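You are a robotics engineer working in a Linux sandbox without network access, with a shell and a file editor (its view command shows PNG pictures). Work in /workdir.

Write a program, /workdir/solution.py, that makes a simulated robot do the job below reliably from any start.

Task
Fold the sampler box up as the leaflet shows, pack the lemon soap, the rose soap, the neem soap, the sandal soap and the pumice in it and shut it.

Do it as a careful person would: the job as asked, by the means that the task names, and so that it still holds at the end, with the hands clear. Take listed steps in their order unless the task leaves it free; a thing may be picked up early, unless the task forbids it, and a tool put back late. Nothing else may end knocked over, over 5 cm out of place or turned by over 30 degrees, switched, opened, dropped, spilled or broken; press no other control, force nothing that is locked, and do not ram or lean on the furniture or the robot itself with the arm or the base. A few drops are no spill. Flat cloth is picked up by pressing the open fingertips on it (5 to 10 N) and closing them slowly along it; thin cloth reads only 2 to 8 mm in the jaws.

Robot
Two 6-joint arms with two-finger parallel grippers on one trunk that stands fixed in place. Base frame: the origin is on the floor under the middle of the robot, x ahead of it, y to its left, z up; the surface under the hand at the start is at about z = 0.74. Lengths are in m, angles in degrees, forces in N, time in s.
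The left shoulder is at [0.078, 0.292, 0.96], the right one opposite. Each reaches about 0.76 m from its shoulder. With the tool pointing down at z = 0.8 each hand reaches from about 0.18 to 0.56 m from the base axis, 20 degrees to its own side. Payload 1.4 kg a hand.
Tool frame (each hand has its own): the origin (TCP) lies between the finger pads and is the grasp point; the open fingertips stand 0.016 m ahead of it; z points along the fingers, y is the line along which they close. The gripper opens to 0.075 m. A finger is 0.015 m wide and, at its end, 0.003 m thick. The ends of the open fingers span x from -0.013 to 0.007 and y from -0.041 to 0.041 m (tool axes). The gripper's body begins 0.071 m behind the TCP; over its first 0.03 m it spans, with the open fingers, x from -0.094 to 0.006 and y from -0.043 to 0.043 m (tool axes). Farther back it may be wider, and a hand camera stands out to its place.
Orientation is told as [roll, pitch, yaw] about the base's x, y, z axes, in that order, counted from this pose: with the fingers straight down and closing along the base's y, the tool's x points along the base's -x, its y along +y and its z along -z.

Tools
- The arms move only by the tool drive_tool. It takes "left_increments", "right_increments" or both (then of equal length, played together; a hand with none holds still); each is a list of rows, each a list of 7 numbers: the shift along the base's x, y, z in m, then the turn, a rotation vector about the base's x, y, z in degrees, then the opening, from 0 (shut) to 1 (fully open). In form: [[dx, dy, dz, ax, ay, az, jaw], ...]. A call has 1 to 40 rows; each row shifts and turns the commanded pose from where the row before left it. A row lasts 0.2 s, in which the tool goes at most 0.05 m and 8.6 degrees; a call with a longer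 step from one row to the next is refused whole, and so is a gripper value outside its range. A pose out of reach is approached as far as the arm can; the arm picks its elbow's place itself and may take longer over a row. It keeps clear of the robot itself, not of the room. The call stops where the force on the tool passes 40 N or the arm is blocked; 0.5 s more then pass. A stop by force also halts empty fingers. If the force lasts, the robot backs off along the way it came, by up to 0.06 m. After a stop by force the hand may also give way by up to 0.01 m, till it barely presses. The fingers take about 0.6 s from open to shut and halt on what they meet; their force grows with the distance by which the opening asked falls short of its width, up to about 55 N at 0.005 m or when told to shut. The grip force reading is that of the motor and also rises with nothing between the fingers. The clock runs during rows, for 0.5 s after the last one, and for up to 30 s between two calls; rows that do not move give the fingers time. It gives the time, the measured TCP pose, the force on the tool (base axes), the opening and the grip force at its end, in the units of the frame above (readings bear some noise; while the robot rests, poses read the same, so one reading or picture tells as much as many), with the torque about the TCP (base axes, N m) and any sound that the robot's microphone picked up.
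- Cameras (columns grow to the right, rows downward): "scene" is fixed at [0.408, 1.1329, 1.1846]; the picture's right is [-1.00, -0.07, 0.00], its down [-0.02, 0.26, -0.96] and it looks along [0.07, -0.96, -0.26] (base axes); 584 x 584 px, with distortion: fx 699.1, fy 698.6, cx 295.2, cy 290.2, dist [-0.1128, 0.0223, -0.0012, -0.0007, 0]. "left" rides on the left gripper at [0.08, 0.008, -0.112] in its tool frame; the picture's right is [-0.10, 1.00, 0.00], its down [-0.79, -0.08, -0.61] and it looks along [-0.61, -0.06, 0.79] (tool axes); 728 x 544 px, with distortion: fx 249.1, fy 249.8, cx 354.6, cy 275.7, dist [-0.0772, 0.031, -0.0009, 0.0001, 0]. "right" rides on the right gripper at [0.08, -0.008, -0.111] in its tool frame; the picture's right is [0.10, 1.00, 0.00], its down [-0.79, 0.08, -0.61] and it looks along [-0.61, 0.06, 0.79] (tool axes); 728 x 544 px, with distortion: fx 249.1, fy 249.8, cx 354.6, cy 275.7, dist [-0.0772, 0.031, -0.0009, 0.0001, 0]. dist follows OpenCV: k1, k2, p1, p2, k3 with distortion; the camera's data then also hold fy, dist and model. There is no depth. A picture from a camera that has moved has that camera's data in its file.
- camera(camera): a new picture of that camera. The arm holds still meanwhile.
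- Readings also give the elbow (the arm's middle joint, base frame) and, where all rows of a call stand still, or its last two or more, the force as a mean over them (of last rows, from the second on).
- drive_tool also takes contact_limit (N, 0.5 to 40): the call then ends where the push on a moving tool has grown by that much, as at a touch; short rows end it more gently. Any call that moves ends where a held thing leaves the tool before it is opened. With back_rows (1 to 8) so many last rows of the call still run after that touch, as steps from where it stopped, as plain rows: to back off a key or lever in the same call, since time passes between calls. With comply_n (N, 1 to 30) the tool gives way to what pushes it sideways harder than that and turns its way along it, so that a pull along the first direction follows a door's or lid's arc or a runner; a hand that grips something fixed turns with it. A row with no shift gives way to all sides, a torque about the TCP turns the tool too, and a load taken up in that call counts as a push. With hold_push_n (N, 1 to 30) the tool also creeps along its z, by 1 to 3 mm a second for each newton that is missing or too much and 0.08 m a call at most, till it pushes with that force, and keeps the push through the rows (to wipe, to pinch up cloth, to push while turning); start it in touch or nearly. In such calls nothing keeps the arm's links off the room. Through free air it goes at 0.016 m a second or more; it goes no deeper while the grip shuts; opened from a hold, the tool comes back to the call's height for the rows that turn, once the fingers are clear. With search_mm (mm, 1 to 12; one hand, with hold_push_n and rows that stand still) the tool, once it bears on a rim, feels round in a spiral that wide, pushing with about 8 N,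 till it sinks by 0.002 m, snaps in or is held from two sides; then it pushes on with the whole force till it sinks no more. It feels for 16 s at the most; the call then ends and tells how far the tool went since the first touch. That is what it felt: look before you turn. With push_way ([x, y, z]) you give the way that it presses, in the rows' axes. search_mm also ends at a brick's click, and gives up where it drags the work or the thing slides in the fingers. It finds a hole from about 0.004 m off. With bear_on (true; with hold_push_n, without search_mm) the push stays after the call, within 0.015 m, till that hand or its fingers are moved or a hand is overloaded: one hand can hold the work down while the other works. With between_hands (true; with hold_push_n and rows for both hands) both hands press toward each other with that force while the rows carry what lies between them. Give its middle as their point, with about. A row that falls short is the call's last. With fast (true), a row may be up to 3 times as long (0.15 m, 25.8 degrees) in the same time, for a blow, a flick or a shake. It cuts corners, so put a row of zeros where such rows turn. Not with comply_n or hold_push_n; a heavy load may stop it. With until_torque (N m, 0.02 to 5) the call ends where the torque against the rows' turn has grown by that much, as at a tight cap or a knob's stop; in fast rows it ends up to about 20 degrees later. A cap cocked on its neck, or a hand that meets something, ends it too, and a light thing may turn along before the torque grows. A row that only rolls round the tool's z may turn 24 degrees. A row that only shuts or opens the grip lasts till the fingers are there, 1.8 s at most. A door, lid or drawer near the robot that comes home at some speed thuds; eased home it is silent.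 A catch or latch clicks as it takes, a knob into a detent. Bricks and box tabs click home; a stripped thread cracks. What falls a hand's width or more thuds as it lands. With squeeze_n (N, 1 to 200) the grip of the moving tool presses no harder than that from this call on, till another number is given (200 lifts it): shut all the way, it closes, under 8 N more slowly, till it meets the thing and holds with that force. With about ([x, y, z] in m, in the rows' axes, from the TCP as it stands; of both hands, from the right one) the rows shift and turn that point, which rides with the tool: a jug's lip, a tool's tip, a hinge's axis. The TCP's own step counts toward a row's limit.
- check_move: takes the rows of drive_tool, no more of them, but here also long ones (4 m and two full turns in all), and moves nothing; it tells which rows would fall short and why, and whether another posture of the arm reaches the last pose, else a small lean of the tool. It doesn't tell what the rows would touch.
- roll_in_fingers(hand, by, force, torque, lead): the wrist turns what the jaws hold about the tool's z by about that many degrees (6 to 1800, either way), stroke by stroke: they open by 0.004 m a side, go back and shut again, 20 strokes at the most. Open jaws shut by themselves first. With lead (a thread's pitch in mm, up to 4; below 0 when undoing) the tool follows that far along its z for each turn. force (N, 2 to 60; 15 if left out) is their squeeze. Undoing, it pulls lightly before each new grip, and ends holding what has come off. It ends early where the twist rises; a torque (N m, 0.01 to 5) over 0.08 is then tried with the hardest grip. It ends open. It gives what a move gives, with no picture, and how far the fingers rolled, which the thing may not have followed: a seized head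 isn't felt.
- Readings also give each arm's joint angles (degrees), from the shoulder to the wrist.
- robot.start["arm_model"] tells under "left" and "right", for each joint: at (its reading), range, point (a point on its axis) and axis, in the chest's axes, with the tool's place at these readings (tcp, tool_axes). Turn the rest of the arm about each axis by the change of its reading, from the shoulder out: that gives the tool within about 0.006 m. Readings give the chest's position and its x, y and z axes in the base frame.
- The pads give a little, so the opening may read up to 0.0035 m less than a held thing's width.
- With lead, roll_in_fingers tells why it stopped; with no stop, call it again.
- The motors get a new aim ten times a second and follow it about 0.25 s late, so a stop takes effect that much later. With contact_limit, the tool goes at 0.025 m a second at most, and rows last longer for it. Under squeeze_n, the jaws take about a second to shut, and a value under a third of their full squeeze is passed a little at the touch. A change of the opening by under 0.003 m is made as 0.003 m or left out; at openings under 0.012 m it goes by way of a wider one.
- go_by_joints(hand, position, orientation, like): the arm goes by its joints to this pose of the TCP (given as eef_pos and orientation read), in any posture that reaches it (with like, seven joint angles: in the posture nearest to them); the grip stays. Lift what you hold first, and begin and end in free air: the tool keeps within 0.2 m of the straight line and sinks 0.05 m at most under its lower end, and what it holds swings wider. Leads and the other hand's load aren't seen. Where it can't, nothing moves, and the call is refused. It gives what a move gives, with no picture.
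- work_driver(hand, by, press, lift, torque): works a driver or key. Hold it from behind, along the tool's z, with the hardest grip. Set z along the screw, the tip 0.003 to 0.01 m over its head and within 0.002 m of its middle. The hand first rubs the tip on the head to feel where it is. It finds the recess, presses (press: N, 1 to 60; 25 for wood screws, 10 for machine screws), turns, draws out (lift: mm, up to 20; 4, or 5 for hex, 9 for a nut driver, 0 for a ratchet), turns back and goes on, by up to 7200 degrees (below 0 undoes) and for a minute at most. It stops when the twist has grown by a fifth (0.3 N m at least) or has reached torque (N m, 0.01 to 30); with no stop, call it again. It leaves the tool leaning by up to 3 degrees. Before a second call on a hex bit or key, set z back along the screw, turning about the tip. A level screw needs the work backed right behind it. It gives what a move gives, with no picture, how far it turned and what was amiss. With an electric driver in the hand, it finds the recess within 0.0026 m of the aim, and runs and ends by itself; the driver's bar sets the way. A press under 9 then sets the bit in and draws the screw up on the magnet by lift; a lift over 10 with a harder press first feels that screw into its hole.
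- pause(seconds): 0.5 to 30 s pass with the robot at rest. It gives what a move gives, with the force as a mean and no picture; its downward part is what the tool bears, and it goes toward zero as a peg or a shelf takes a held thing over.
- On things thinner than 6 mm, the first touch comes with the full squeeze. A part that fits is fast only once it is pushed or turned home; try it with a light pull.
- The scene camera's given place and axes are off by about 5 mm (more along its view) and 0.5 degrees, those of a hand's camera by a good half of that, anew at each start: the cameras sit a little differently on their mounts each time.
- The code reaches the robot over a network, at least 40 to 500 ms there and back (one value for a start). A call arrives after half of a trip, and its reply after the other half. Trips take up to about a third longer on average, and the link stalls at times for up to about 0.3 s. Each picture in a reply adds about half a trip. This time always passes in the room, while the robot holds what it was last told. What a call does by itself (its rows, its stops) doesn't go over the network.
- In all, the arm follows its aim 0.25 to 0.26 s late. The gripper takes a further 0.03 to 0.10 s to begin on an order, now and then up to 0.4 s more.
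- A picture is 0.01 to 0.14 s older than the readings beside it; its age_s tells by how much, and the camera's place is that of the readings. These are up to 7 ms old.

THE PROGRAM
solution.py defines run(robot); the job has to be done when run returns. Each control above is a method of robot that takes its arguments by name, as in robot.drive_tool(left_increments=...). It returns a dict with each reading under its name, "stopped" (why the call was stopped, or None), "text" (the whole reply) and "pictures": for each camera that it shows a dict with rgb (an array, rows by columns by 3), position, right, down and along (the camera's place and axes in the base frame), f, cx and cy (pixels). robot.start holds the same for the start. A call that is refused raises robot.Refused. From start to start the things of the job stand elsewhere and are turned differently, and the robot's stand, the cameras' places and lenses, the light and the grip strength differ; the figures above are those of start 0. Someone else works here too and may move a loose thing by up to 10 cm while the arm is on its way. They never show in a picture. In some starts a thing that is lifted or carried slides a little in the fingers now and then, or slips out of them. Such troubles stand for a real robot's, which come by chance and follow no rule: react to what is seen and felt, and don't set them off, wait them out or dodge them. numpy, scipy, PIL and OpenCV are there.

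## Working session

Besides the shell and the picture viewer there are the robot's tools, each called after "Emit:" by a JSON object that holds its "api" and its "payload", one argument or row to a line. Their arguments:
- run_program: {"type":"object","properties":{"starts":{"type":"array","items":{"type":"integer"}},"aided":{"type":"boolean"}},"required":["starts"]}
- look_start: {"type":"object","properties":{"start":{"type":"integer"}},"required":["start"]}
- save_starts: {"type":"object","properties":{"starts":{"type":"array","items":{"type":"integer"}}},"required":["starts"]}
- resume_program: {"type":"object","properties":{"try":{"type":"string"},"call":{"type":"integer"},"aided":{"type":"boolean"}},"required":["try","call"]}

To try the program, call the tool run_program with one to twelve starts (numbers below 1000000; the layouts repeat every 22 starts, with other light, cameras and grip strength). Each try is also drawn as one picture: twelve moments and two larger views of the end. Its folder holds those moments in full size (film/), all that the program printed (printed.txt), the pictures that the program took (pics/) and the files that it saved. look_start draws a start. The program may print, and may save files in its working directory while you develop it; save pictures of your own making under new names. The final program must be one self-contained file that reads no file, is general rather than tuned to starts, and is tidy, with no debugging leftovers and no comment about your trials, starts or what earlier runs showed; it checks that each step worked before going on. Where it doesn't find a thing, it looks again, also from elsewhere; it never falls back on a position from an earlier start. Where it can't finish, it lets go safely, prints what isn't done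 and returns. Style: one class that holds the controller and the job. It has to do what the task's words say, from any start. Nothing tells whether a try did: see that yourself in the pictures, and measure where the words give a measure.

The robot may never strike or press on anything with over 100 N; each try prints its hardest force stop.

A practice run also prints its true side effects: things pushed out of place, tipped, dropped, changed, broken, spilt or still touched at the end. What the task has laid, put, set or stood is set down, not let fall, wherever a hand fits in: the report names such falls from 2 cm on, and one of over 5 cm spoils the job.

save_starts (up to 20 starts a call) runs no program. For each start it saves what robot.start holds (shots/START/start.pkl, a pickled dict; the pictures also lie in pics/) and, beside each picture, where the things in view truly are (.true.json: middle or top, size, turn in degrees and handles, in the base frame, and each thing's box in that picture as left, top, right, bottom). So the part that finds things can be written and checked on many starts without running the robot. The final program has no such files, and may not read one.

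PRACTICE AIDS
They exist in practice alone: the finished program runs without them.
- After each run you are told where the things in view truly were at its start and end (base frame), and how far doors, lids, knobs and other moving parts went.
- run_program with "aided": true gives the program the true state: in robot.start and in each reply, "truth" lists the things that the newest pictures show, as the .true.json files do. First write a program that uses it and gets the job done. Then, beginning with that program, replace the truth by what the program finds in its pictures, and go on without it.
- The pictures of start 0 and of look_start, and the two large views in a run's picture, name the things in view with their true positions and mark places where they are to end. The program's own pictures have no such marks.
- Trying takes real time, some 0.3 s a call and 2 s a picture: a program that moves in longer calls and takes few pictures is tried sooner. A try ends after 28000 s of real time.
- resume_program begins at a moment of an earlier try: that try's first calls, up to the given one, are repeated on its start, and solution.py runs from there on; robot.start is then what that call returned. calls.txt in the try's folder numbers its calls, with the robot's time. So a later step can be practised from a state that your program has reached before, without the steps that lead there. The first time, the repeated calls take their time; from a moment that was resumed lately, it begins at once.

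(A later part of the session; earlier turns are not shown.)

```bash
cd /workdir; cat dev/base.py dev/ops.py
```

```text
import numpy as np, cv2, time, os, pickle
from scipy.spatial.transform import Rotation as Rot
np.set_printoptions(precision=4, suppress=True, linewidth=200)
R0 = np.diag([-1.0, 1.0, -1.0])
def rpy2R(o): return Rot.from_euler('xyz', o, degrees=True).as_matrix() @ R0
def R2rpy(R): return Rot.from_matrix(R @ R0).as_euler('xyz', degrees=True)
def rot(axis, deg):
    a = np.array(axis, float); return Rot.from_rotvec(a / np.linalg.norm(a) * np.radians(deg)).as_matrix()
def pixray(pic, uv):
    K = np.array([[pic['f'], 0, pic['cx']], [0, pic['fy'], pic['cy']], [0, 0, 1]])
    n = cv2.undistortPointsIter(np.array(uv, float).reshape(-1, 1, 2), K, np.array(pic['dist'], float), None, None, (3, 40, 1e-9)).reshape(-1, 2)
    return n[:, :1] * np.array(pic['right']) + n[:, 1:] * np.array(pic['down']) + np.array(pic['along'])
def onplane(pic, uv, z=0.74):
    d = pixray(pic, uv); p = np.array(pic['position'])
    return p + d * ((z - p[2]) / d[:, 2:])
def proj(pic, P):
    q = np.atleast_2d(P) - np.array(pic['position'])
    z = q @ np.array(pic['along']); x = q @ np.array(pic['right']) / z; y = q @ np.array(pic['down']) / z
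    k1, k2, p1, p2, k3 = pic['dist']; r2 = x * x + y * y; f = 1 + k1 * r2 + k2 * r2 * r2
    return np.stack([pic['f'] * (x * f + 2 * p1 * x * y + p2 * (r2 + 2 * x * x)) + pic['cx'], pic['fy'] * (y * f + p1 * (r2 + 2 * y * y) + 2 * p2 * x * y) + pic['cy']], 1)

HANDS = ('left', 'right')
class Dev:
    def __init__(self, robot):
        self.robot = robot; self.r = robot.start; self.log = []; self.n = 0
        self.cmd = {h: [np.array(self.r[h + '_eef_pos']), rpy2R(self.r[h + '_orientation'])] for h in HANDS}
        self.jaw = {h: min(1, self.r[h + '_gripper_width'] / 0.075) for h in HANDS}
        self.truth = {}
        self.note(self.r)
    def note(self, r):
        for t in r.get('truth') or []: self.truth[t['name'].replace('sampler box ', '')] = t
        self.seen = [t['name'].replace('sampler box ', '') for t in r.get('truth') or []]
    def pose(self, h): return np.array(self.r[h + '_eef_pos']), rpy2R(self.r[h + '_orientation'])
    def angles(self):
        ab = lambda n: ''.join(w[0] for w in n.split()).upper()
        b = self.truth.get('sampler box', {})
        return f"B{[round(c * 1000) for c in b.get('centre', [])]} {b.get('yaw'):.0f} t{b.get('tilt')} " + ' '.join(f"{ab(n)}={self.truth[n]['now']:.0f}" for n in sorted(self.seen) if abs(self.truth[n].get('now', 0)) > 0.5 and not (getattr(self, 'terse', 0) and 'lid' not in n and n != 'back wall'))
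    def drive(self, paths, step=0.03, turn=7, quiet=False, **k):
        """paths: hand -> list of (p, R, jaw)"""
        rows = {h: [] for h in paths}; cur = {h: self.cmd[h] + [self.jaw[h]] for h in paths}
        for i in range(max(len(v) for v in paths.values())):
            tg = {h: v[min(i, len(v) - 1)] for h, v in paths.items()}
            d = {h: (np.array(tg[h][0]) - cur[h][0], Rot.from_matrix(tg[h][1] @ cur[h][1].T).as_rotvec(degrees=True)) for h in paths}
            n = int(max(max(1, np.ceil(np.linalg.norm(a) / step - 1e-6), np.ceil(np.linalg.norm(w) / turn - 1e-6)) for a, w in d.values()))
            for h in paths:
                j = cur[h][2] if tg[h][2] is None else tg[h][2]
                rows[h] += [[*map(float, d[h][0] / n), *map(float, d[h][1] / n), float(cur[h][2] + (j - cur[h][2]) * (m + 1) / n)] for m in range(n)]
                cur[h] = [np.array(tg[h][0], float), tg[h][1], j]
        N = len(next(iter(rows.values())))
        for a in range(0, N, 40):
            self.r = r = self.robot.drive_tool(**{h + '_increments': rows[h][a:a + 40] for h in paths}, **k); self.n += 1
            if r['stopped']: break
        self.note(r)
        extra = [l for l in r['text'].split('\n') if not l.startswith(('left_', 'right_', 'chest', 'clock', 'left joints', 'right joints', 'truth'))]
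        for h in paths:
            self.cmd[h] = cur[h][:2]; self.jaw[h] = cur[h][2]
            p, R = self.pose(h)
            if not quiet: print(f"#{self.n} {h[0]} {p} err {np.round((p - cur[h][0]) * 1000, 1)} rot {np.round(Rot.from_matrix(R @ cur[h][1].T).as_rotvec(degrees=True), 1)} F {r[h + '_wrist_force']} w {r[h + '_gripper_width']}", r['stopped'] or '', ' | '.join(extra)[:300])
            if (r['stopped'] and (f'({h} hand)' in r['text'] or 'hand)' not in r['text'])) or 'out of reach' in r['text']: self.cmd[h] = [p, R]
        return r
    def go(self, h, p, R=None, jaw=None, **k):
        return self.drive({h: [(p, self.cmd[h][1] if R is None else R, jaw)]}, **k)
    def cam(self, c, tag=None):
        r = self.robot.camera(camera=c); self.n += 1; self.note(r)
        pic = r['pictures'][c]
        self.log.append(dict(n=self.n, cam=c, tag=tag, pic={k: v for k, v in pic.items() if k != 'rgb'}, read={k: v for k, v in self.r.items() if k not in ('pictures', 'text', 'truth')}, truth=r.get('truth')))
        pickle.dump(self.log, open('log.pkl', 'wb')); cv2.imwrite(f'c{self.n:03d}_{c}.jpg', pic['rgb'][..., ::-1], [cv2.IMWRITE_JPEG_QUALITY, 97])
        return pic
NAME = {1: 'left', -1: 'right'}
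cs = lambda a: (np.cos(np.radians(a)), np.sin(np.radians(a)))
def side_ori(s, tilt=30, lean=0): return Ry(lean) @ ori(-90 * s, tilt, 90 * s)
def finger_pts(side, w):
    zs = np.arange(16, -57, -2.); Z = [f[0] for f in FINGER][::-1]; a, b, t = [np.interp(zs, Z, [f[i] for f in FINGER][::-1]) for i in (1, 2, 3)]
    return np.vstack([np.c_[x, side * (w / 2 + y), zs - 16] for x in (a, b) for y in (0 * t, t)])
TIP0 = np.array([0, 0, 0.016])
class Ops(Exp):
    def ang(self, n): return self.truth[n]['now']
    def hold(self, s, u, v, tilt=30, f=20):
        g = NAME[s]; R = side_ori(s, tilt); off = np.array([0.004, 0, 0.016]); self.frame()
        self.home(g, [u, v, 85], R, 0); self.mv({g: [([u, v, 20], R, 0, off), ([u, v, 3], R, 0, off)]}, False)
        self.H = lambda fu=0, fv=0, fz=f: ([u, v, 2], R, 0, off, [fu, fv, -fz])
        self.mv({g: [self.H(0, -s * 2)]}, step=0.006); self.frame()
    def unhold(self, s):
        p, R, j, off, f = self.H(); self.mv({NAME[s]: [([p[0], p[1], 3], R, 0, off), ([p[0], p[1], 85], R, 0, off)]}, False)
    def park(self, s, z=130): self.home(NAME[s], [0, s * 200, z], side_ori(s, 20))
    def wall(self, s):
        h, g = NAME[s], NAME[-s]; H = self.H; off = np.array([-0.002, -s * 0.0025, 0.016]); N = 11
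        W = lambda d, z, R, fi=0, fz=0: ([0, s * d, z], R, 0, off, [0, -s * fi, fz])
        def E(a, R, fi, fz, r=49, dz=0):
            c, n = cs(a); return W(81.5 + r * c + 1.5 * n, 1.5 + r * n - 1.5 * c + dz, R, fi, fz)
        T = lambda t: ori(0, t, 90 * s)
        self.home(h, [0, s * 137, 70], T(0), 0); self.mv({h: [W(136, 20, T(0)), W(136, 5, T(0))]}, False); self.mv({h: [W(134, -1, T(0))]}, False, step=0.004)
        self.mv({h: [W(130.5, 0, T(0), 3, -2), W(130.5, 0, T(0), N, -3)], g: [H(), H(0, s * N * 0.8)]}, False, step=0.004)
        self.mv({h: [E(a, T(-t), N, z) for a, t, z in [(8, 3, 2), (15, 6, 2), (22, 9, 1), (28, 12, 0)]]}, step=0.003)
        self.mv({h: [W(138, 16, T(0)), W(138, 1.5, T(10))], g: [H()]}, step=0.01)
        self.mv({h: [E(7, T(10), 3, 0, dz=-5)] + [E(a, T(10), 8, 1, dz=-5) for a in (10, 20, 30, 40)], g: [H(), H(0, s * 6)]}, False, step=0.004)
        self.mv({h: [E(50, T(10), 6, 0, dz=-5), E(60, T(10), 5, 0, dz=-6), E(75, T(10), 4, 0, dz=-8), E(85, T(15), 4, 0, dz=-11)] + [E(a, T(20), 4 * cs(a)[1], 4 * cs(a)[0], 38) for a in (100, 112, 124, 136)], g: [H(0, s * 3)]}, step=0.006)
        self.mv({h: [E(a, T(20), 8 * cs(a)[1], 8 * cs(a)[0], 38) for a in (144, 152, 161)]}, step=0.003)
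        self.pause(8)
        self.mv({h: [E(a, T(20), 0, 0, 38) for a in (140, 120, 100, 80, 60)] + [W(110, 70, T(10))], g: [H()]}, step=0.015)
    def ear(self, s, e, top=152):
        h, g = NAME[s], NAME[-s]; self.frame(); near = e < 0
        def W(b, w, z, r, tilt=0, twist=0, f=1.5, lean=0):
            c, n = cs(b); d, nn = np.array([e * c, -s * n, 0]), np.array([e * n, s * c, 0]); R = ori(s * twist * near, tilt, 90 * s)
            P = finger_pts(-s, w) @ R.T; z0 = z - P[0, 2]; P = P[P[:, 2] + z0 < 50]
            k = np.exp(-(P @ nn - (P @ nn).min()) / 1.0); sup = k @ P / k.sum()
            p = np.array([e * 61, s * (81.5 + lean), 0]) + r * d + 1.5 * nn - sup
            return ([p[0], p[1], z0], R, w / 75, TIP0, list(-f * nn))
        b0 = min(0, self.ang(f"{h} {'front' if e < 0 else 'back'} ear")); a = W(b0 - 20, 0, 14, 45, 25, 50, 0, 1)
        self.home(h, [a[0][0], a[0][1] + s * 10, 70], a[1], 0); self.mv({h: [a]}, False)
        self.mv({h: [W(b0, 0, 14, 45, 25, 50, 0.5), W(0, 0, 14, 45, 25, 50, 1), W(15, 0, 14, 45, 25, 50, 1.5), W(30, 0, 14, 45, 25, 50, 1.5), W(45, 0, 20, 42, 20, 50)]}, step=0.006)
        wid = lambda b, r=40: r * cs(b)[1] + 3
        self.mv({h: [W(60, 20, 30, 40, 10, 35), W(75, 52, 33, 40, 0, 15, 2), W(90, 58, 33, 40, f=2.5), W(105, 56, 33, 40, f=2.5), W(118, 48, 33, 40, f=2.5)]}, step=0.008)
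        def Q(u, w, f=0): return ([e * u, s * (82 - w / 2), 33], R0, w / 75, TIP0, [-e * f, 0, 0])
        edge = 17 if near else 5
        self.mv({h: [Q(61 + edge - 26, wid(130), 3), Q(61 + edge - 30, wid(140), 3)]}, step=0.005)
        u = e * self.tip(h, TIP0)[0]; d = 61 + edge - u; w = 4 + d * np.tan(np.radians(180 - top)); print('   d', round(d, 1), 'w', round(w, 1))
        self.mv({h: [Q(61 + edge - 30, w, 3)]}, step=0.005); self.pause(6)
        self.mv({h: [Q(61 + edge - 28, 28), Q(61 + edge - 20, 38), Q(61 + edge - 14, 50)]}, False, step=0.012); p, R = self.cmd[h]; self.drive({h: [(p + [0, 0, 0.045], R, None)]}, quiet=True); print(self.angles())
    def pinch(self, s, u=-20, r=22, pitch=0, a=None):
        """take side wall s between the fingers; returns a waypoint maker"""
        g = NAME[s]; self.frame(); a = self.ang(NAME[s] + ' side') if a is None else a; c, n = cs(a)
        R = Rx(-s * (90 - a)) @ Ry(pitch) @ R0; P = lambda r: np.array([u, s * (81.5 + r * c), 1.5 + r * n])
        self.home(g, P(85), R, 0.45); self.mv({g: [(P(r), R, 0.45, TIPC)]}, False); self.mv({g: [(P(r), R, 0, TIPC)]}, squeeze_n=200)
        def G(tip=0, cu=0, f=(0, 0, 0), jaw=0, d=(0, 0, 0), r=r):
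            T = Ry(tip); c0 = np.array([cu, 0, 1.5]); return (c0 + T @ (P(r) - c0) + d, T @ R, jaw, TIPC, list(f))
        self.G = G; self.H = lambda fu=0, fv=0, fz=15: G(f=(fu, fv, -fz))
    def front(self, s, a0, v=42, tilt=23):
        h, g = NAME[s], NAME[-s]; self.frame()
        d = lambda t: np.array([-cs(t)[0], cs(t)[1]]); n = lambda t: np.array([-cs(t)[1], -cs(t)[0]])
        def P(a, b, c, r): return np.array([-64.5, 1.5]) + 49.1 * d(a) + 6.6 * d(a + b) + r * d(a + b + c) + 1.5 * n(a + b + c)
        def W(p, w, f=(0, 0), lean=0): return ([p[0], s * v, p[1]], side_ori(s, tilt, lean), w / 75, np.array([0.003, s * w / 2000, 0.016]), [f[0], 0, f[1]])
        A = lambda a, f=2.5: W(P(a, 0, 0, 45.8) + [-4.7, -13], 0, -f * n(a), -max(0, min(10, (a - 30) / 2)))
        a = A(a0 - 8, 0); self.home(h, [a[0][0] - 8, s * v, 130], a[1], 0); self.mv({h: [a]}, False)
        self.mv({h: [A(a) for a in np.linspace(a0, 60, 4)]}, step=0.006)
        self.mv({h: [A(a) for a in (70, 80)] + [W(P(90, 0, 0, 33) + [-2.5, 0], 0, (3, 0), -20)]}, step=0.006)
        B = lambda b, c, w, lean=0, r=33, f=4: W(P(90, b, c, r) + [-2.5 * (b + c < 85), 0], w, -f * n(90 + b + c), lean)
        self.mv({h: [B(15, 5, 0, -20), B(30, 10, 0, -20), B(45, 15, 10, -15), B(55, 20, 25, -5), B(65, 25, 32)]}, step=0.005)
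        self.mv({h: [W([-26, 52], 32, (0, -15))]}, step=0.004)
        wid = lambda b, c: P(90, b, c, 33)[0] + 66 + 2
        self.mv({h: [W([-26, 55], 42, (0, -4), 5)] + [B(b, c, wid(b, c), f=5) for b, c in ((80, 30), (85, 40))]}, step=0.004)
        self.mv({h: [B(b, c, wid(b, c), f=0) for b, c in ((85, 55), (90, 65), (90, 75))]}, step=0.004)
        off = np.array([0.003, 0, 0.016]); R = side_ori(s, tilt)
        self.mv({h: [([-61.2, s * v, 20], R, 0, off)]}, squeeze_n=30); print(self.r[h + '_gripper_width'], self.r['text'].split('\n')[-1])
        self.mv({h: [([-61.2, s * v, 20], R, 0.4, off), ([-61.2, s * v, 90], R, 0.4, off)]}, squeeze_n=200); self.cam(h)
    def nudge(self, s, u=-25, tilt=30):
        h = NAME[s]; self.frame(); R = side_ori(s, tilt); off = np.array([-0.008, 0, 0.016]); W = lambda v, z, f=0: ([u, s * v, z], R, 0, off, [0, -s * f, 0])
        self.home(h, [u, s * 105, 80], R, 0); self.mv({h: [W(102, 38), W(85, 38), W(80, 38, 2)]}, step=0.008); self.mv({h: [W(102, 38), W(102, 90)]})
    def sounds(self): return [l for l in self.r['text'].split('\n') if not l.startswith(('left', 'right', 'chest', 'clock'))]
    def seat(self, s, v=35, tilt=20):
        h = NAME[s]; self.frame(); R = side_ori(s, tilt); off = np.array([0.003, 0, 0.016]); W = lambda z, f=0: ([-59.5, s * v, z], R, 0, off, [0, 0, -f])
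        self.mv({h: [W(75), W(58)]}, False); self.mv({h: [W(52, 18)]}, step=0.003); print(self.sounds()); self.mv({h: [W(90)]})
    def letgo(self, s, up=0.06):
        g = NAME[s]; p, R = self.pose(g); self.drive({g: [(p, R, 0.45), (p, R, 0.45), (p + [0, 0, up], R, 0.45)]}, quiet=True)
    def under(self, s, a, R, r=122, v=100, edge=117.3, f=1.5, gap=0, c0=(64.5, 1.5)):
        """closed finger against the underside of a panel at angle a"""
        c, n = cs(a); d, nn = np.array([c, 0, n]), np.array([-n, 0, c]); P = np.vstack([finger_pts(1, 0), finger_pts(-1, 0)]) @ R.T
        P = P[v + s * P[:, 1] < edge]; k = np.exp((P @ nn - (P @ nn).max()) / 0.7); sup = k @ P / k.sum()
        p = np.array([c0[0], 0, c0[1]]) + r * d - (1.5 + gap) * nn - sup
        return ([p[0], s * v, p[2]], R, 0, TIP0, list(f * nn))
    def back(self, s):
        h, g = NAME[s], NAME[-s]; G = self.G; T = lambda p, t=50: Ry(p) @ ori(0, t, 90 * s)
        self.mv({g: [G(-a, -66, (0, 0, -2)) for a in (6, 12, 17)]}, step=0.01)
        w = self.under(s, 22, T(-15), f=0); self.home(h, [w[0][0], s * 165, 110], w[1], 0); self.mv({h: [([w[0][0], s * 150, w[0][2]], *w[1:]), w]})
        self.mv({g: [G(-10, -66, (0, 0, -3)), G(-5, -66, (0, 0, -4)), G(f=(0, 0, -12))]}, step=0.01)
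        self.mv({h: [self.under(s, a, T(-15)) for a in (30, 40, 50, 60)]}, step=0.012)
        self.mv({h: [self.under(s, a, T(-10)) for a in (70, 80, 90, 98)]}, step=0.012); self.pause(4)
        w = self.under(s, 45, T(-15), f=0)
        self.mv({h: [self.under(s, a, T(-10), f=0) for a in (80, 60)] + [w, ([w[0][0], s * 150, w[0][2] + 30], *w[1:])]}, step=0.02)
    def lidframe(self):
        a, b = self.ang('back wall'), self.ang('back wall') + self.ang('lid'); return np.array([64.5 + 49.2 * cs(a)[0], 0, 1.5 + 49.2 * cs(a)[1]]), Ry(-b)
    def wing(self, s, top=110, at=75):
        h = NAME[s]; self.frame(); o, L = self.lidframe()
        def W(gam, w, out=0, r=4):
            Rl = Rx(-s * (90 - gam)) @ R0; c, n = cs(gam); d, nn = np.array([0, s * c, n]), np.array([0, -s * n, c])
            return (o + L @ (np.array([at, s * 77, 0]) + (r + out) * d + 1.5 * nn), L @ Rl, w / 75, np.array([-0.002, -s * w / 2000, 0.016]))
        a = W(50, 50, 55); self.home(h, a[0], a[1], a[2]); self.mv({h: [a, W(50, 50)]}); self.cam('scene')
        self.mv({h: [W(50, 30), W(55, 15), W(60, 0)]}, step=0.004)
        self.mv({h: [W(g, 0) for g in np.linspace(70, top, 5)]}, turn=4); self.pause(5); self.cam('scene')
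        self.mv({h: [W(90, 0), W(80, 30), W(80, 40, 60)]})
    def backfold(self, s, top=68, p0=-45, x0=0.35):
        g = NAME[s]; self.pinch(s, u=25, r=20, pitch=p0, a=90); d = (x0 - self.pb[0]) * 1000 / self.Rb[0, 0]; G = self.G
        self.mv({g: [G(d=(d, 0, 0))]}, step=0.012)
        self.mv({g: [G(a, 64.5, (0, 0, -3), d=(d, 0, 0)) for a in np.linspace(0, top, 9)[1:]]}, turn=4); self.pause(5)
        self.mv({g: [G(a, 64.5, (0, 0, -1), d=(d, 0, 0)) for a in np.linspace(top, 0, 9)[1:]]}, turn=6); self.letgo(s); self.frame()
    def wingpose(self, s, gam, al=65, s0=70, r=8, w=0, back=0):
        o, L = self.lidframe(); c, n = cs(gam); d, nn = np.array([0, s * c, n]), np.array([0, -s * n, c])
        z = -(cs(al)[0] * np.array([1, 0, 0]) + cs(al)[1] * d); y = -s * nn; R = np.c_[np.cross(y, z), y, z]
        if R[0, 0] > 0: R = R @ Rz(180)
        return (o + L @ (np.array([s0, s * 77, 0]) + r * d - back * z), L @ R, w / 75, TIPC)
    def wing1(self, s, g0=20, top=120):
        h = NAME[s]; self.frame(); W = lambda *a, **k: self.wingpose(s, *a, **k)
        a = W(g0, w=45, back=70); self.home(h, a[0] + [0, 0, 30], a[1], a[2]); self.mv({h: [a, W(g0, w=45)]}); self.cam('scene')
        ws = [W(g) for g in np.linspace(g0, top, 9)]; back = [W(g) for g in (top - 20, top - 45)]; out = [W(top - 45, w=30), W(top - 45, w=30, back=70)]
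        self.mv({h: [W(g0, w=25), ws[0]]}); self.mv({h: ws[1:]}, turn=5); self.pause(4); self.cam('scene')
        self.mv({h: back}); self.mv({h: out})
    def raise_lid(self, s, x0=0.36, tr=45, lam=65, al=65, s0=42, v=58):
        """hand s takes the lid, the other one holds the tray"""
        h, g = NAME[s], NAME[-s]; self.pinch(-s, u=-5, r=20, pitch=13, a=90); G = self.G; d = np.array([(x0 - self.pb[0]) * 1000, 0, 0])
        self.mv({g: [G(d=d)]}, step=0.012); self.mv({g: [G(-a, -66, (0, 0, -1), d=d) for a in np.linspace(0, tr, 5)[1:]]})
        def F(t, b, lam, w, out=0, f=0):
            c0 = np.array([-66, 0, 1.5]); p = c0 + Ry(-t) @ [130.5, 0, 0] + (49.2 + s0) * np.array([cs(b)[0], 0, cs(b)[1]]) + d
            return (p + [0, s * (v + out), 0], Ry(90 - lam) @ side_ori(s, al), w / 75, TIPC, [-f * cs(b)[1], 0, f * cs(b)[0]])
        sh = np.array([cs(lam)[1], 0, -cs(lam)[0]]) * 14
        a, b = F(tr, tr, lam, 70, 80), F(tr, tr, lam, 70); a, b = (a[0] + sh,) + a[1:], (b[0] + sh,) + b[1:]
        self.home(h, a[0] + [0, 0, 20], a[1], a[2]); self.mv({h: [a, b]})
        self.mv({h: [F(tr, tr + 8, lam - 4, 30), F(tr, tr + 12, tr + 12, 0)]}, squeeze_n=200); self.cam('scene')
        ts = np.linspace(0, 1, 6)[1:]; Rg = G(-tr)[1]
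        self.mv({g: [G(-tr, -66, (0, 0, -1), d=d)]}, squeeze_n=10)
        self.mv({g: [(lambda w: (w[0], Rg) + w[2:])(G(-tr * (1 - t), -66, (0, 0, -4 * t), d=d)) for t in ts], h: [F(tr * (1 - t), tr + 12 + (78 - tr) * t, tr + 12 + (78 - tr) * t, 0, f=1.2 * t) for t in ts]}); self.pause(3); self.cam('scene'); print(self.angles())
        p, R = self.pose(g); self.drive({g: [(p, R, 0.4), (p, R, 0.4), (p - 0.06 * R[:, 2], R, 0.4)]}, quiet=True, squeeze_n=200); self.cam('scene'); print(self.angles())
    def lid(self, cam='scene'):
        self.cam(cam); t = self.truth['lid']; o, c, a = (np.array(t[k], float) for k in ('pivot', 'centre', 'axis')); x = (c - o) / np.linalg.norm(c - o); y = -a - (-a @ x) * x; y /= np.linalg.norm(y)
        self.pb, self.Rb = o, np.c_[x, y, np.cross(x, y)]; print('   lid', 'lid' in self.seen, o, np.round(x, 2), np.round(y, 2), self.angles())
    def wing_turn(self, s, al=50, s0=58, top=112):
        h = NAME[s]; R = Ry(90) @ side_ori(s, al)
        def W(g, w=0, out=0): T = Rx(s * g); return (np.array([s0, s * 77, 0]) + T @ [0, s * (12 + out), 0], T @ R, w / 75, TIPC)
        a = W(0, 40, 55); self.home(h, a[0], a[1], a[2]); self.mv({h: [W(0, 40)]}); self.mv({h: [W(0)]}, False)
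        self.mv({h: [W(g) for g in np.linspace(0, top, 9)[1:]]}); self.pause(4)
        self.mv({h: [W(90), W(68)]}, False); self.mv({h: [W(68, 30), W(68, 30, 45), W(30, 30, 70)]})
    def wing_press(self, s, al=60, s0=58, g0=62):
        h = NAME[s]; R = Ry(90) @ side_ori(s, al)
        def W(v, n, w, f=(0, 0)): return ([s0, s * v, n], R, w / 75, np.array([-0.005, np.sign(R[2, 1]) * w / 2000, 0.016]), [0, s * f[0], f[1]])
        def A(g, w=0, r=28, f=2, over=0):
            c, n = cs(g); return W(77 + r * c + 1.5 * n, r * n - 1.5 * c + over * c, w, (-f * n, f * c))
        self.mv({h: [W(125, 22, 55), W(97, 22, 55)]}); self.cam(h)
        self.mv({h: [A(g0, 55, over=6), A(75, 55, over=8), A(90, 55)]}, step=0.006); self.mv({h: [A(105, 50, f=3), A(120, 45, f=3), W(55, 22, 38, (-3, 0))]}, step=0.006); self.cam(h)
        self.mv({h: [W(44, 20, 30, (-2, 0))]}, step=0.006); self.mv({h: [W(44, 14, 19), W(44, 4, 0)]}, step=0.004, squeeze_n=200); self.pause(3); print(self.r[h + '_gripper_width']); self.cam(h)
    def cur(self, h):
        p, R = self.C[h].true(*self.cmd[h]); return self.Rb.T @ (p + R @ TIPC - self.pb) * 1000, self.Rb.T @ R
    def slip(self, s, w=40, out=80):
        h = NAME[s]; p, R = self.cur(h); d = np.array([0, 0, w / 2 - 8]); self.mv({h: [(p + d * 0.5, R, w / 150), (p + d, R, w / 75), (p + d, R, w / 75), (p + d + [0, s * out, 0], R, w / 75)]})
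    def regrip(self, s, s0=32, v=56, al=70):
        h = NAME[s]; p, R = self.cur(h); R2 = Ry(90) @ side_ori(s, al)
        self.mv({h: [(p + [0, 0, 3], R, 0.2), (p + [0, 0, 3], R, 0.2), ([s0, s * v, p[2] + 3], R2, 0.2)]}, step=0.01); self.mv({h: [([s0, s * v, p[2] - 2], R2, 0)]})
    def flap_turn(self, s, al=38, v=25, top=106, lean=28):
        h, g = NAME[s], NAME[-s]; R = Ry(90) @ side_ori(s, al); pg, Rg = self.cur(g)
        def W(gam, b, w=0, out=0): T = Ry(-gam); return (Ry(b) @ (np.array([119.2, 0, 0]) + T @ ([12, s * v, 0] - out * R[:, 2])), Ry(b) @ T @ R, w / 75, TIPC)
        G = lambda b: (Ry(b) @ pg, Ry(b) @ Rg, 0, TIPC)
        a = W(0, 0, 40, 65); self.home(h, a[0], a[1], a[2]); self.mv({h: [W(0, 0, 40)]}); self.mv({h: [W(0, 0)]}, False)
        ts = np.linspace(0, 1, 9)[1:]; self.mv({h: [W(top * t, lean * t) for t in ts], g: [G(lean * t) for t in ts]}); self.pause(4)
        self.mv({h: [W(85, lean / 2), W(64, 0)], g: [G(lean / 2), G(0)]}, False); self.mv({h: [W(64, 0, 30), W(64, 0, 30, 55), W(30, 0, 30, 70)]})
    def flap_press(self, s, al=30, v=20, g0=60):
        h = NAME[s]; R = Ry(90) @ side_ori(s, al)
        def W(x, n, w, f=(0, 0)): return ([x, s * v, n], R, w / 75, np.array([0.001, np.sign(R[2, 1]) * w / 2000, 0.016]), [f[0], 0, f[1]])
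        def A(g, w=0, r=28, f=2.5, over=0):
            c, n = cs(g); return W(119.2 + r * c + 1.5 * n, r * n - 1.5 * c + over * c, w, (-f * n, f * c))
        self.mv({h: [W(165, 22, 55), W(140, 22, 55)]}); self.cam(h)
        self.mv({h: [A(g0, 55, over=6), A(75, 55, over=8), A(90, 55)]}, step=0.006); self.mv({h: [A(105, 50, f=3), A(120, 45, f=3), W(97, 22, 38, (-3, 0))]}, step=0.006); self.cam(h)
        self.mv({h: [W(84, 20, 30, (-2, 0))]}, step=0.006); self.mv({h: [W(84, 14, 19), W(84, 5, 0)]}, step=0.004, squeeze_n=200); self.pause(5); print(self.r[h + '_gripper_width']); self.cam(h)
        self.mv({h: [W(84, 15, 20), W(84, 30, 45), W(130, 35, 55), W(170, 35, 55)]})
    def wing_let(self, s, al=60, s0=58):
        h = NAME[s]; R = Ry(90) @ side_ori(s, al)
        def W(v, n, w): return ([s0, s * v, n], R, w / 75, np.array([-0.005, np.sign(R[2, 1]) * w / 2000, 0.016]))
        def A(g, w=0, r=28):
            c, n = cs(g); return W(77 + r * c + 1.5 * n, r * n - 1.5 * c, w)
        self.mv({h: [W(46, 14, 19), W(50, 20, 35), A(125, 45)]}, step=0.004); self.mv({h: [A(g, 50) for g in (115, 105, 95, 85)]}, step=0.002); self.mv({h: [W(135, 28, 55)]})
    def drag(self, s, dx, dy=0):
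        h = NAME[s]; self.frame(); R = side_ori(s, 10); d = self.Rb.T @ [dx, dy, 0]; self.home(h, [0, 0, 90], R, 0)
        self.mv({h: [([0, 0, 8], R, 0, TIP0)]}, False); self.mv({h: [([0, 0, 3], R, 0, TIP0, [0, 0, -5]), (d + [0, 0, 3], R, 0, TIP0, [2, 0, -5])]}, step=0.008); self.mv({h: [(d + [0, 0, 90], R, 0, TIP0)]}); self.frame()
    def shut(self, s, r=30):
        h, g = NAME[s], NAME[-s]; self.cam('scene'); self.frame(); b0, l0 = self.ang('back wall'), self.ang('lid')
        Rg = side_ori(-s, 55, 0); S = lambda u, z=38, f=0, v=70: ([u, -s * v, z], Rg, 0, TIP0, [f, 0, 0])
        self.home(g, S(-76, 100)[0], Rg, 0); self.mv({g: [S(-76), S(-72)]}); off = np.array([0.004, 0, 0.016])
        def W(b, l, f=0, pitch=0, r=r, ft=0):
            c, n = cs(b + l); nn = np.array([-n, 0, c]); p = np.array([64.5 + 49.2 * cs(b)[0] + r * c, -s * 30, 1.5 + 49.2 * cs(b)[1] + r * n]) - 1.5 * nn
            return (p, Ry(pitch) @ R0, 0.9, off, list(f * nn + ft * np.array([c, 0, n])))
        R = W(0, 0, 0, 0)[1]; u = 64.5 + 49.2 * cs(b0)[0] + 119 * cs(b0 + l0)[0] + 12
        self.home(h, [u - 20, 0, 170], Ry(-32) @ R, 0.9); self.mv({h: [([u + 2, 0, 140], Ry(-30) @ R, 0.9, off), ([u + 26, 0, 80], Ry(-30) @ R, 0.9, off)]}); self.mv({h: [([130, -s * 20, 77], Ry(-12) @ R, 0.9, off)]}, step=0.012)
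        self.mv({h: [W(70, 28, 1.5, 0)], g: [S(-72, f=1)]}, step=0.012); self.mv({h: [W(90, 30, 2, 0)]}, step=0.006); self.cam(h)
        for l in (40, 47, 54):
            self.mv({h: [W(91, l, 2 + l / 30, 0, ft=0.7)]}, step=0.004); print(self.sounds())
            if l in (50, 70): self.cam(h)
        self.cam('scene'); self.W = W
```

```bash
cd /workdir; cat dev/kin.py dev/cal.py dev/geo.py dev/box.py dev/plan.py dev/dry.py dev/sheet.py
```

```text
import numpy as np, math
def Rx(a): c, s = math.cos(math.radians(a)), math.sin(math.radians(a)); return np.array([[1, 0, 0], [0, c, -s], [0, s, c]])
def Ry(a): c, s = math.cos(math.radians(a)), math.sin(math.radians(a)); return np.array([[c, 0, s], [0, 1, 0], [-s, 0, c]])
def Rz(a): c, s = math.cos(math.radians(a)), math.sin(math.radians(a)); return np.array([[c, -s, 0], [s, c, 0], [0, 0, 1]])
SG = {'left': 1, 'right': -1}
LO = np.array([-148, -88, 2, -88, 2, -118.]); HI = np.array([173, 118, 175, 88, 178, 118.])
TIP = np.array([0.044, 0, 0.1663])
def fk(h, q, full=False):
    sg = SG[h]; R1 = Rz(-sg * q[0]); sh = np.array([0.06, 0.3 * sg, 0.96]) + R1 @ [0.02, 0, 0]
    R2 = R1 @ Ry(q[1]); el = sh + R2 @ [0, 0, 0.264]
    R3 = R2 @ Ry(q[2]); wr = el + R3 @ [-0.06, 0, 0.245]
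    R4 = R3 @ Ry(q[3]); w5 = wr + R4 @ [0, 0, 0.074]
    R5 = R4 @ Rx(-sg * (q[4] - 90)); R6 = R5 @ Rz(-sg * q[5])
    if full: return w5 + R6 @ TIP, R6, [sh, el, wr, w5], [R1, R2, R3, R4, R5]
    return w5 + R6 @ TIP, R6
def ik(h, p, R):
    """joint angles and margin (degrees to the nearest limit; negative when out of reach)"""
    sg = SG[h]; w = np.asarray(p) - R @ TIP - [0.06, 0.3 * sg, 0.96]
    psi = math.degrees(math.atan2(w[1], w[0])); M = Rz(-psi) @ R
    b = -math.degrees(math.asin(max(-1, min(1, M[1, 2])))); phi = math.degrees(math.atan2(M[0, 2], M[2, 2])) % 360
    N = (Ry(phi) @ Rx(b)).T @ M; c = math.degrees(math.atan2(N[1, 0], N[0, 0]))
    r = math.hypot(w[0], w[1]) - 0.02 - 0.074 * math.sin(math.radians(phi)); z = w[2] - 0.074 * math.cos(math.radians(phi))
    L1, L2, off = 0.264, math.hypot(0.06, 0.245), math.degrees(math.atan2(0.06, 0.245))
    k = (r * r + z * z - L1 * L1 - L2 * L2) / (2 * L1 * L2)
    e = math.acos(max(-1, min(1, k)))
    q2 = math.degrees(math.atan2(r, z) - math.atan2(L2 * math.sin(e), L1 + L2 * math.cos(e))); q3 = math.degrees(e) + off
    q = np.array([-sg * psi, q2, q3, phi - q2 - q3, 90 - sg * b, -sg * c])
    m = min((q - LO).min(), (HI - q).min(), math.degrees(e) - 15 if k < 1 else -15 - 300 * (k - 1))
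    return q, m
def q6(r, h): return np.delete(np.array(r[h + '_joint angles']), 2)
KQ = np.array([320, 380, 300, 20, 15, 10.])
def jac(h, q, pt=None):
    p, R, (sh, el, wr, w5), (R1, R2, R3, R4, R5) = fk(h, q, True); sg = SG[h]; b = np.array([0.06, 0.3 * sg, 0.92])
    if pt is not None: p = p + R @ pt
    ax = [-sg * np.eye(3)[2], R1[:, 1], R1[:, 1], R1[:, 1], -sg * R4[:, 0], -sg * R[:, 2]]
    return np.array([np.r_[np.cross(a, p - o), a] for a, o in zip(ax, [b, sh, el, wr, w5, w5])]).T
def cal_basis(h, q):
    p, R, (sh, el, wr, w5), (R1, R2, R3, R4, R5) = fk(h, q, True); b = np.array([0.06, 0.3 * SG[h], 0.92]); I = np.eye(3)
    tw = lambda a, o: np.r_[np.cross(a, p - o) * 17.453, a]; lin = lambda a: np.r_[a, 0, 0, 0]
    J = [tw(a, o) for a, o in zip([I[2], R1[:, 1], R1[:, 1], R1[:, 1], R4[:, 0], R[:, 2]], [b, sh, el, wr, w5, w5])]
    return np.array([j * s for j, s in zip(J, [1.5, 1.5, 1.5, 4, 4, 4])] + [lin(a) * 8 for a in I] + [lin(a) * 1 for a in R.T] + [tw(a, p) * 0.4 for a in R.T] + [tw(a, b) * 0.7 for a in I[:2]]).T
class Cal:
    S = np.diag([2, 2, 1.5, 0.25, 0.25, 0.25]) ** 2
    def __init__(self, h): self.h = h; self.Q = []; self.Y = []; self.mount = np.zeros(3)
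    def add(self, read, pic, x):
        h = self.h; p, R = np.array(read[h + '_eef_pos']), rpy2R(read[h + '_orientation'])
        dR = Rot.from_rotvec(x[3:]).as_matrix(); pt = pic['position'] + x[:3] + dR @ (p + R @ self.mount - pic['position'])
        self.Q.append(ik(h, p, R)[0]); self.Y.append(np.r_[(pt - p) * 1000, np.degrees(x[3:])])
    def solve(self):
        Q = np.array(self.Q); self.A = np.vstack([cal_basis(self.h, q) for q in Q])
        K = self.A @ self.A.T + np.kron(np.exp(-0.5 * ((Q[:, None] - Q[None]) ** 2).sum(2) / 25 ** 2), self.S) + np.diag(np.tile([0.8, 0.8, 0.6, 0.2, 0.2, 0.15], len(Q)) ** 2)
        self.al = np.linalg.solve(K, np.ravel(self.Y)); self.th = self.A.T @ self.al
    def err(self, p, R):
        q = ik(self.h, p, R)[0]
        return cal_basis(self.h, q) @ self.th + self.S @ (np.exp(-0.5 * ((np.array(self.Q) - q) ** 2).sum(1) / 25 ** 2) @ self.al.reshape(-1, 6))
    def true(self, p, R):
        e = self.err(p, R); return p + e[:3] / 1000, Rot.from_rotvec(e[3:], degrees=True).as_matrix() @ R
    def read(self, pt, Rt):
        p, R = pt, Rt
        for _ in range(3):
            e = self.err(p, R); p, R = pt - e[:3] / 1000, Rot.from_rotvec(-e[3:], degrees=True).as_matrix() @ Rt
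        return p, R
def load_cal(d):
    C = {h: Cal(h) for h in HANDS}; M = pickle.load(open(d + '/M.pkl', 'rb'))
    for h in HANDS:
        T = []
        for l, x, *_ in M:
            if l['cam'] != h: continue
            im = cv2.imread(f"{d}/c{l['n']:03d}_{h}.jpg"); p, R = np.array(l['read'][h + '_eef_pos']), rpy2R(l['read'][h + '_orientation']); w = l['read'][h + '_gripper_width']
            uv = find_tips(l['pic'], im, p, R, w)
            if uv is not None: T.append(R.T @ (tip_place(l['pic'], uv, R, w) - p))
        C[h].mount = np.median(T, 0) - [0.0056, 0, 0.0155]
        for l, x, *_ in M:
            if l['cam'] == h: C[h].add(l['read'], l['pic'], x)
        C[h].solve()
    return C
TIPC = np.array([-0.002, 0, 0.016])
def ori(yaw=0, tilt=0, toward=0):
    """fingers down, turned by yaw; then the body leans by tilt toward the heading 'toward'"""
    return Rz(toward) @ Ry(tilt) @ Rz(-toward) @ Rz(yaw) @ R0
class Exp(Dev):
    def __init__(self, robot, resume=None, cal='/workdir/runs/008_start20'):
        super().__init__(robot); import sys; sys.stdout = open('log.txt', 'w', buffering=1)
        f = cal + '/cal.pkl'
        if not os.path.exists(f): pickle.dump({h: c.__dict__ for h, c in load_cal(cal).items()}, open(f, 'wb'))
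        self.C = {h: Cal(h) for h in HANDS}
        for h, d in pickle.load(open(f, 'rb')).items(): self.C[h].__dict__ = d
        self.states = {}
        if resume:
            import glob
            st = pickle.load(open(glob.glob(f'/workdir/runs/{resume[0]:03d}_*')[0] + '/states.pkl', 'rb')); self.n = resume[1]
            self.states = {k: v for k, v in st.items() if k <= self.n}
            self.cmd, self.jaw, self.truth, self.r = pickle.loads(st[self.n])
        self.frame()
    def save(self):
        self.states[self.n] = pickle.dumps((self.cmd, self.jaw, self.truth, {k: v for k, v in self.r.items() if k != 'pictures'})); pickle.dump(self.states, open('states.pkl', 'wb'))
    def drive(self, *a, **k):
        r = super().drive(*a, **k); self.save(); return r
    def cam(self, *a, **k):
        r = super().cam(*a, **k); self.save(); return r
    def pause(self, t):
        self.r = self.robot.pause(seconds=t); self.n += 1; self.note(self.r); self.save(); print(f'#{self.n} pause {t}', self.angles())
    def frame(self):
        b = self.truth['sampler box']; self.pb = np.array(b['centre'][:2] + [0.74]); self.Rb = Rz(b['yaw'] + 90)
    def wp(self, h, tip, R, jaw=None, off=TIPC, f=None):
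        """tip (mm, box frame, z from the table)"""
        Rw = self.Rb @ R; p, Rr = self.C[h].read(self.pb + self.Rb @ np.array(tip) / 1000 - Rw @ off, Rw)
        q, m = ik(h, p, Rr)
        if f is not None and m > -10:
            p, Rr = fk(h, q + np.degrees(jac(h, q, off)[:3].T @ (self.Rb @ np.array(f, float)) / KQ)); m = ik(h, p, Rr)[1]
        if m < 2: print('   REACH', h, tip, np.round(ik(h, p, Rr)[0]))
        return p, Rr, jaw
    def tip(self, h, off=TIPC):
        p, R = self.C[h].true(*self.pose(h)); return np.round(self.Rb.T @ (p + R @ off - self.pb) * 1000, 1)
    def mv(self, paths, say=True, **k):
        r = self.drive({h: [self.wp(h, *w) for w in ws] for h, ws in paths.items()}, quiet=True, **k)
        if "out of reach" in r["text"] and not getattr(self, "lax", 0): print(self.n, r["text"][r["text"].index("out of reach") - 12:][:200], self.angles()); raise StopIteration
        extra = [l for l in r['text'].split('\n') if not l.startswith(('left_', 'right_', 'chest', 'clock', 'left joints', 'right joints', 'truth', 'stop'))]
        if say or r['stopped']: print(f'#{self.n}', *[f"{h[0]} {','.join('%.0f' % a for a in ws[-1][0])} at {','.join('%.1f' % a for a in self.tip(h, *ws[-1][3:4]))} F{','.join('%.0f' % a for a in self.Rb.T @ r[h + '_wrist_force'])}" for h, ws in paths.items()], (r['stopped'] or '')[:70], ' | '.join(extra)[:200], self.angles())
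        return r
    def home(self, h, tip, R, jaw=None):
        b = self.wp(h, tip, R); qa, qb = ik(h, *self.cmd[h])[0], ik(h, *b[:2])[0]; n = int(max(1, np.abs(qb - qa).max() / 7))
        self.drive({h: [(*fk(h, qa + (qb - qa) * (i + 1) / n), jaw) for i in range(n)]}, quiet=True, step=0.045, turn=8.4)
def ring(c, a, r, lo, hi, n=10):
    a = np.array(a, float); u = np.cross(a, [0.3, 0.5, 0.81]); u /= np.linalg.norm(u); v = np.cross(a, u); t = np.arange(n) * 2 * np.pi / n
    return np.vstack([np.array(c) + a * s + r * (np.cos(t)[:, None] * u + np.sin(t)[:, None] * v) for s in (lo, hi)])
def cuboid(x, y, z): return np.array([[a, b, c] for a in x for b in y for c in z], float)
FINGER = [(16, -8, 4, 2.5), (-8, -28, 5, 6.5), (-28, -46, 6, 15), (-40, -58, 6, 20), (-56, -94, 6, 24)]
def gripper_parts(w):
    P = {}
    for s in (1, -1):
        for i in range(4): P[f'finger{s}_{i}'] = np.array([[x, s * (w / 2 + y), z] for z, a, b, t in FINGER[i:i + 2] for x in (a, b) for y in (0, t)], float)
        P[f'base{s}'] = cuboid((-94, 6), (s * w / 2, s * (w / 2 + 24)), (-56, -72))
    P['body'] = cuboid((-96, 8), (-43, 43), (-62, -92)); P['motor'] = ring((-44, 0, 0), (0, 0, 1), 30, -92, -195)
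    P['boom'] = np.vstack([cuboid((-15,), (-10, 10), (-112, -124)), cuboid((75,), (-10, 10), (-112, -124))]); P['cam'] = cuboid((72, 102), (-18, 18), (-103, -133))
    return P
def arm_parts(h, p, R, w):
    q = ik(h, p, R)[0]; _, _, (sh, el, wr, w5), (R1, R2, R3, R4, R5) = fk(h, q, True)
    P = {k: p + v @ R.T / 1000 for k, v in gripper_parts(w).items()}
    P['j5'] = w5 + ring((0, 0, 0), (1, 0, 0), 31, -100, 30) @ R4.T / 1000
    P['link4'] = wr + cuboid((-35, 35), (-35, 35), (-30, 60)) @ R4.T / 1000
    P['fore'] = el + cuboid((-88, -32), (-30, 30), (30, 245)) @ R3.T / 1000
    return P
def draw_parts(im, pic, P, col=(0, 255, 255), k=1):
    for v in P.values():
        if ((v - pic['position']) @ pic['along']).min() < 0.01: continue
        cv2.polylines(im, [(cv2.convexHull((proj(pic, v) * k).astype(np.float32)) * 16).astype(np.int32)], True, col, 1, cv2.LINE_AA, 4)
def gap(A, B):
    from scipy.optimize import nnls
    c = A.mean(0); M = np.zeros((5, len(A) + len(B))); M[:3] = np.c_[(A - c).T, -(B - c).T]; M[3, :len(A)] = 100; M[4, len(A):] = 100
    x, _ = nnls(M, np.array([0, 0, 0, 100, 100.]), maxiter=2000); return np.linalg.norm(M[:3] @ x)
def gaps(P, Q, lim=0.03):
    out = []
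    for a, A in P.items():
        for b, B in Q.items():
            if (A.min(0) - B.max(0)).max() > lim or (B.min(0) - A.max(0)).max() > lim: continue
            g = gap(A, B)
            if g < lim: out.append((round(g * 1000, 1), a, b))
    return sorted(out, key=lambda o: o[0])
def _both(pts): return np.array(pts + [(u, -v) for u, v in pts[::-1]], float)
# name: parent, a point of the crease, the way from the crease into the panel, outline (mm, flat)
PANELS = {'base': (None, None, None, _both([(-64.5, 81.5), (64.5, 81.5)])),
          'front': ('base', (-64.5, 0), (-1, 0), _both([(-113.6, 83), (-64.5, 83)])),
          'top': ('front', (-113.6, 0), (-1, 0), _both([(-120.2, 79.3), (-113.6, 79.3)])),
          'inner': ('top', (-120.2, 0), (-1, 0), _both([(-166, 76.5), (-120.2, 79.3)])),
          'back': ('base', (64.5, 0), (1, 0), _both([(64.5, 82), (113.7, 82)])),
          'lid': ('back', (113.7, 0), (1, 0), _both([(113.7, 77), (232.9, 77)])),
          'flap': ('lid', (232.9, 0), (1, 0), _both([(232.9, 71.5), (273, 60)]))}
for _s in (1, -1):
    _m = lambda pts: np.array([(u, _s * v) for u, v in pts][::_s], float)
    PANELS['side', _s] = ('base', (0, _s * 81.5), (0, _s), _m([(-61, 130.5), (61, 130.5), (61, 81.5), (-61, 81.5)]))
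    PANELS['ear', _s, -1] = (('side', _s), (-61, 0), (-1, 0), _m([(-119.5, 119), (-100, 129), (-61, 129), (-61, 85.5), (-119.5, 85.5)]))
    PANELS['ear', _s, 1] = (('side', _s), (61, 0), (1, 0), _m([(61, 128), (97.5, 128), (117, 118), (117, 85.5), (61, 85.5)]))
    PANELS['wing', _s] = ('lid', (0, _s * 77), (0, _s), _m([(119, 77), (122, 87), (129, 96), (139, 104), (151, 111), (164, 117.3), (210, 117.3), (225, 77)]))
def panel_frames(ang):
    F = {'base': (np.eye(3), np.zeros(3))}
    for k, (par, o, d, _) in PANELS.items():
        if par is None: continue
        T = Rot.from_rotvec(np.radians(ang.get(k, 0)) * np.array([d[1], -d[0], 0.])).as_matrix(); o = np.array([*o, 1.5]); R, t = F[par]
        F[k] = (R @ T, t + R @ (o - T @ o))
    return F
def box_parts(ang):
    return {k: np.vstack([np.c_[PANELS[k][3], np.full(len(PANELS[k][3]), z)] for z in (0, 3)]) @ R.T + t for k, (R, t) in panel_frames(ang).items()}
TRAY = {'front': 90, 'top': 81, 'inner': 99, **{('side', s): 90 for s in (1, -1)}, **{('ear', s, e): 90 for s in (1, -1) for e in (1, -1)}}
exec(open('/workdir/dev/env.py').read()); exec(open('/workdir/dev/ops.py').read())
BEAM = {'beam': cuboid((-0.2, 0.155), (-0.5, 0.5), (0.772, 0.853))}
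def world(box, tip, R, off=TIPC):
    Rb = Rz(box[2]); Rw = Rb @ R; return np.array([box[0], box[1], 0.74]) + Rb @ np.array(tip) / 1000 - Rw @ off, Rw
def check(box, L=None, Rr=None):
    out = []; P = {}
    for h, w in (('left', L), ('right', Rr)):
        if w is None: continue
        p, R = world(box, w[0], w[1], *w[3:4]); q, m = ik(h, p, R); P[h] = arm_parts(h, p, R, (w[2] or 0) * 75); g = gaps(P[h], BEAM, 0.06)
        out.append(f"{h[0]} m{m:.0f} beam{g[0][0] if g else 60:.0f} low{min(v[:, 2].min() for k, v in P[h].items() if 'finger' not in k) * 1000 - 740:.0f}")
    if len(P) == 2: g = gaps(P['left'], P['right'], 0.08); out.append(f'gap {g[0][0]:.0f} {g[0][1]}/{g[0][2]}' if g else 'gap 80')
    return ' '.join(out)
exec(open('/workdir/dev/box.py').read())
def touch(box, h, w, ang, lim=12, skip=()):
    p, R = world(box, w[0], w[1], *w[3:4]); P = arm_parts(h, p, R, (w[2] or 0) * 75)
    B = {k: np.array([box[0], box[1], 0.74]) + v @ Rz(box[2]).T / 1000 for k, v in box_parts(ang).items()}
    return [(float(g), a, b) for g, a, b in gaps(P, B, lim / 1000) if not a.endswith(tuple(skip) or ('#',))]
"""dry run of solution.py from a stored state: perfect arms, frozen truth"""
import sys, os, glob, pickle, runpy, numpy as np
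from scipy.spatial.transform import Rotation as Rot
os.makedirs('/tmp/dry', exist_ok=True); os.chdir('/tmp/dry'); M = runpy.run_path('/workdir/solution.py')
st = pickle.loads(pickle.load(open(glob.glob(f'/workdir/runs/{int(sys.argv[1]):03d}_*')[0] + '/states.pkl', 'rb'))[int(sys.argv[2])])
class Fake:
    def __init__(s):
        s.start = dict(st[3]); s.start['text'] = ''; s.start['stopped'] = None; s.P = {h: list(v) for h, v in st[0].items()}
    def out(s):
        r = dict(s.start)
        for h, (p, R) in s.P.items(): r[h + '_eef_pos'] = p; r[h + '_orientation'] = M['R2rpy'](R)
        return r
    def drive_tool(s, **k):
        for h in s.P:
            for row in k.get(h + '_increments', []): s.P[h] = [s.P[h][0] + row[:3], Rot.from_rotvec(row[3:6], degrees=True).as_matrix() @ s.P[h][1]]
        P = {h: M['arm_parts'](h, *s.P[h], 10) for h in s.P}; B = {'beam': M['cuboid']((-0.2, 0.155), (-0.5, 0.5), (0.772, 0.853))}
        for g in (M['gaps'](P['left'], P['right'], 0.012), M['gaps'](P['left'], B, 0.012), M['gaps'](P['right'], B, 0.012)):
            if g: print('REACH gap', g[0], {h: np.round(s.P[h][0], 3) for h in s.P})
        return s.out()
    def pause(s, seconds): return s.out()
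    def camera(s, camera): return {'pictures': {camera: {'rgb': np.zeros((8, 8, 3), np.uint8)}}}
o = sys.stdout; M['run'](Fake()); sys.stdout.flush(); sys.stdout = o
print(''.join(l for l in open('log.txt') if 'REACH' in l) or 'reach ok')
import sys,glob,cv2,numpy as np
import os
if os.path.exists("/workdir/v/a.png"): os.remove("/workdir/v/a.png")
d=sorted(glob.glob('/workdir/runs/*'))[-1] if sys.argv[1]=='last' else glob.glob(f'/workdir/runs/{sys.argv[1]}_*')[0]
fs=sorted(glob.glob(d+'/c*.jpg'))
if len(sys.argv)>2: fs=[f for f in fs if int(f.split('/c')[-1][:3]) in map(int,sys.argv[2:])]
ims=[]
for f in fs:
    im=cv2.imread(f)
    if 'scene' in f: im=im[110:546]
    else: im=cv2.rotate(im,cv2.ROTATE_180)
    im=cv2.resize(im,(400,300),interpolation=cv2.INTER_AREA); cv2.putText(im,f.split('/')[-1][1:-4],(4,16),0,0.55,(0,255,255),1); ims.append(im)
c=3 if len(ims)>4 else 2
while len(ims)%c: ims.append(ims[0]*0)
cv2.imwrite('/workdir/v/a.png',np.vstack([np.hstack(ims[i:i+c]) for i in range(0,len(ims),c)]))
```

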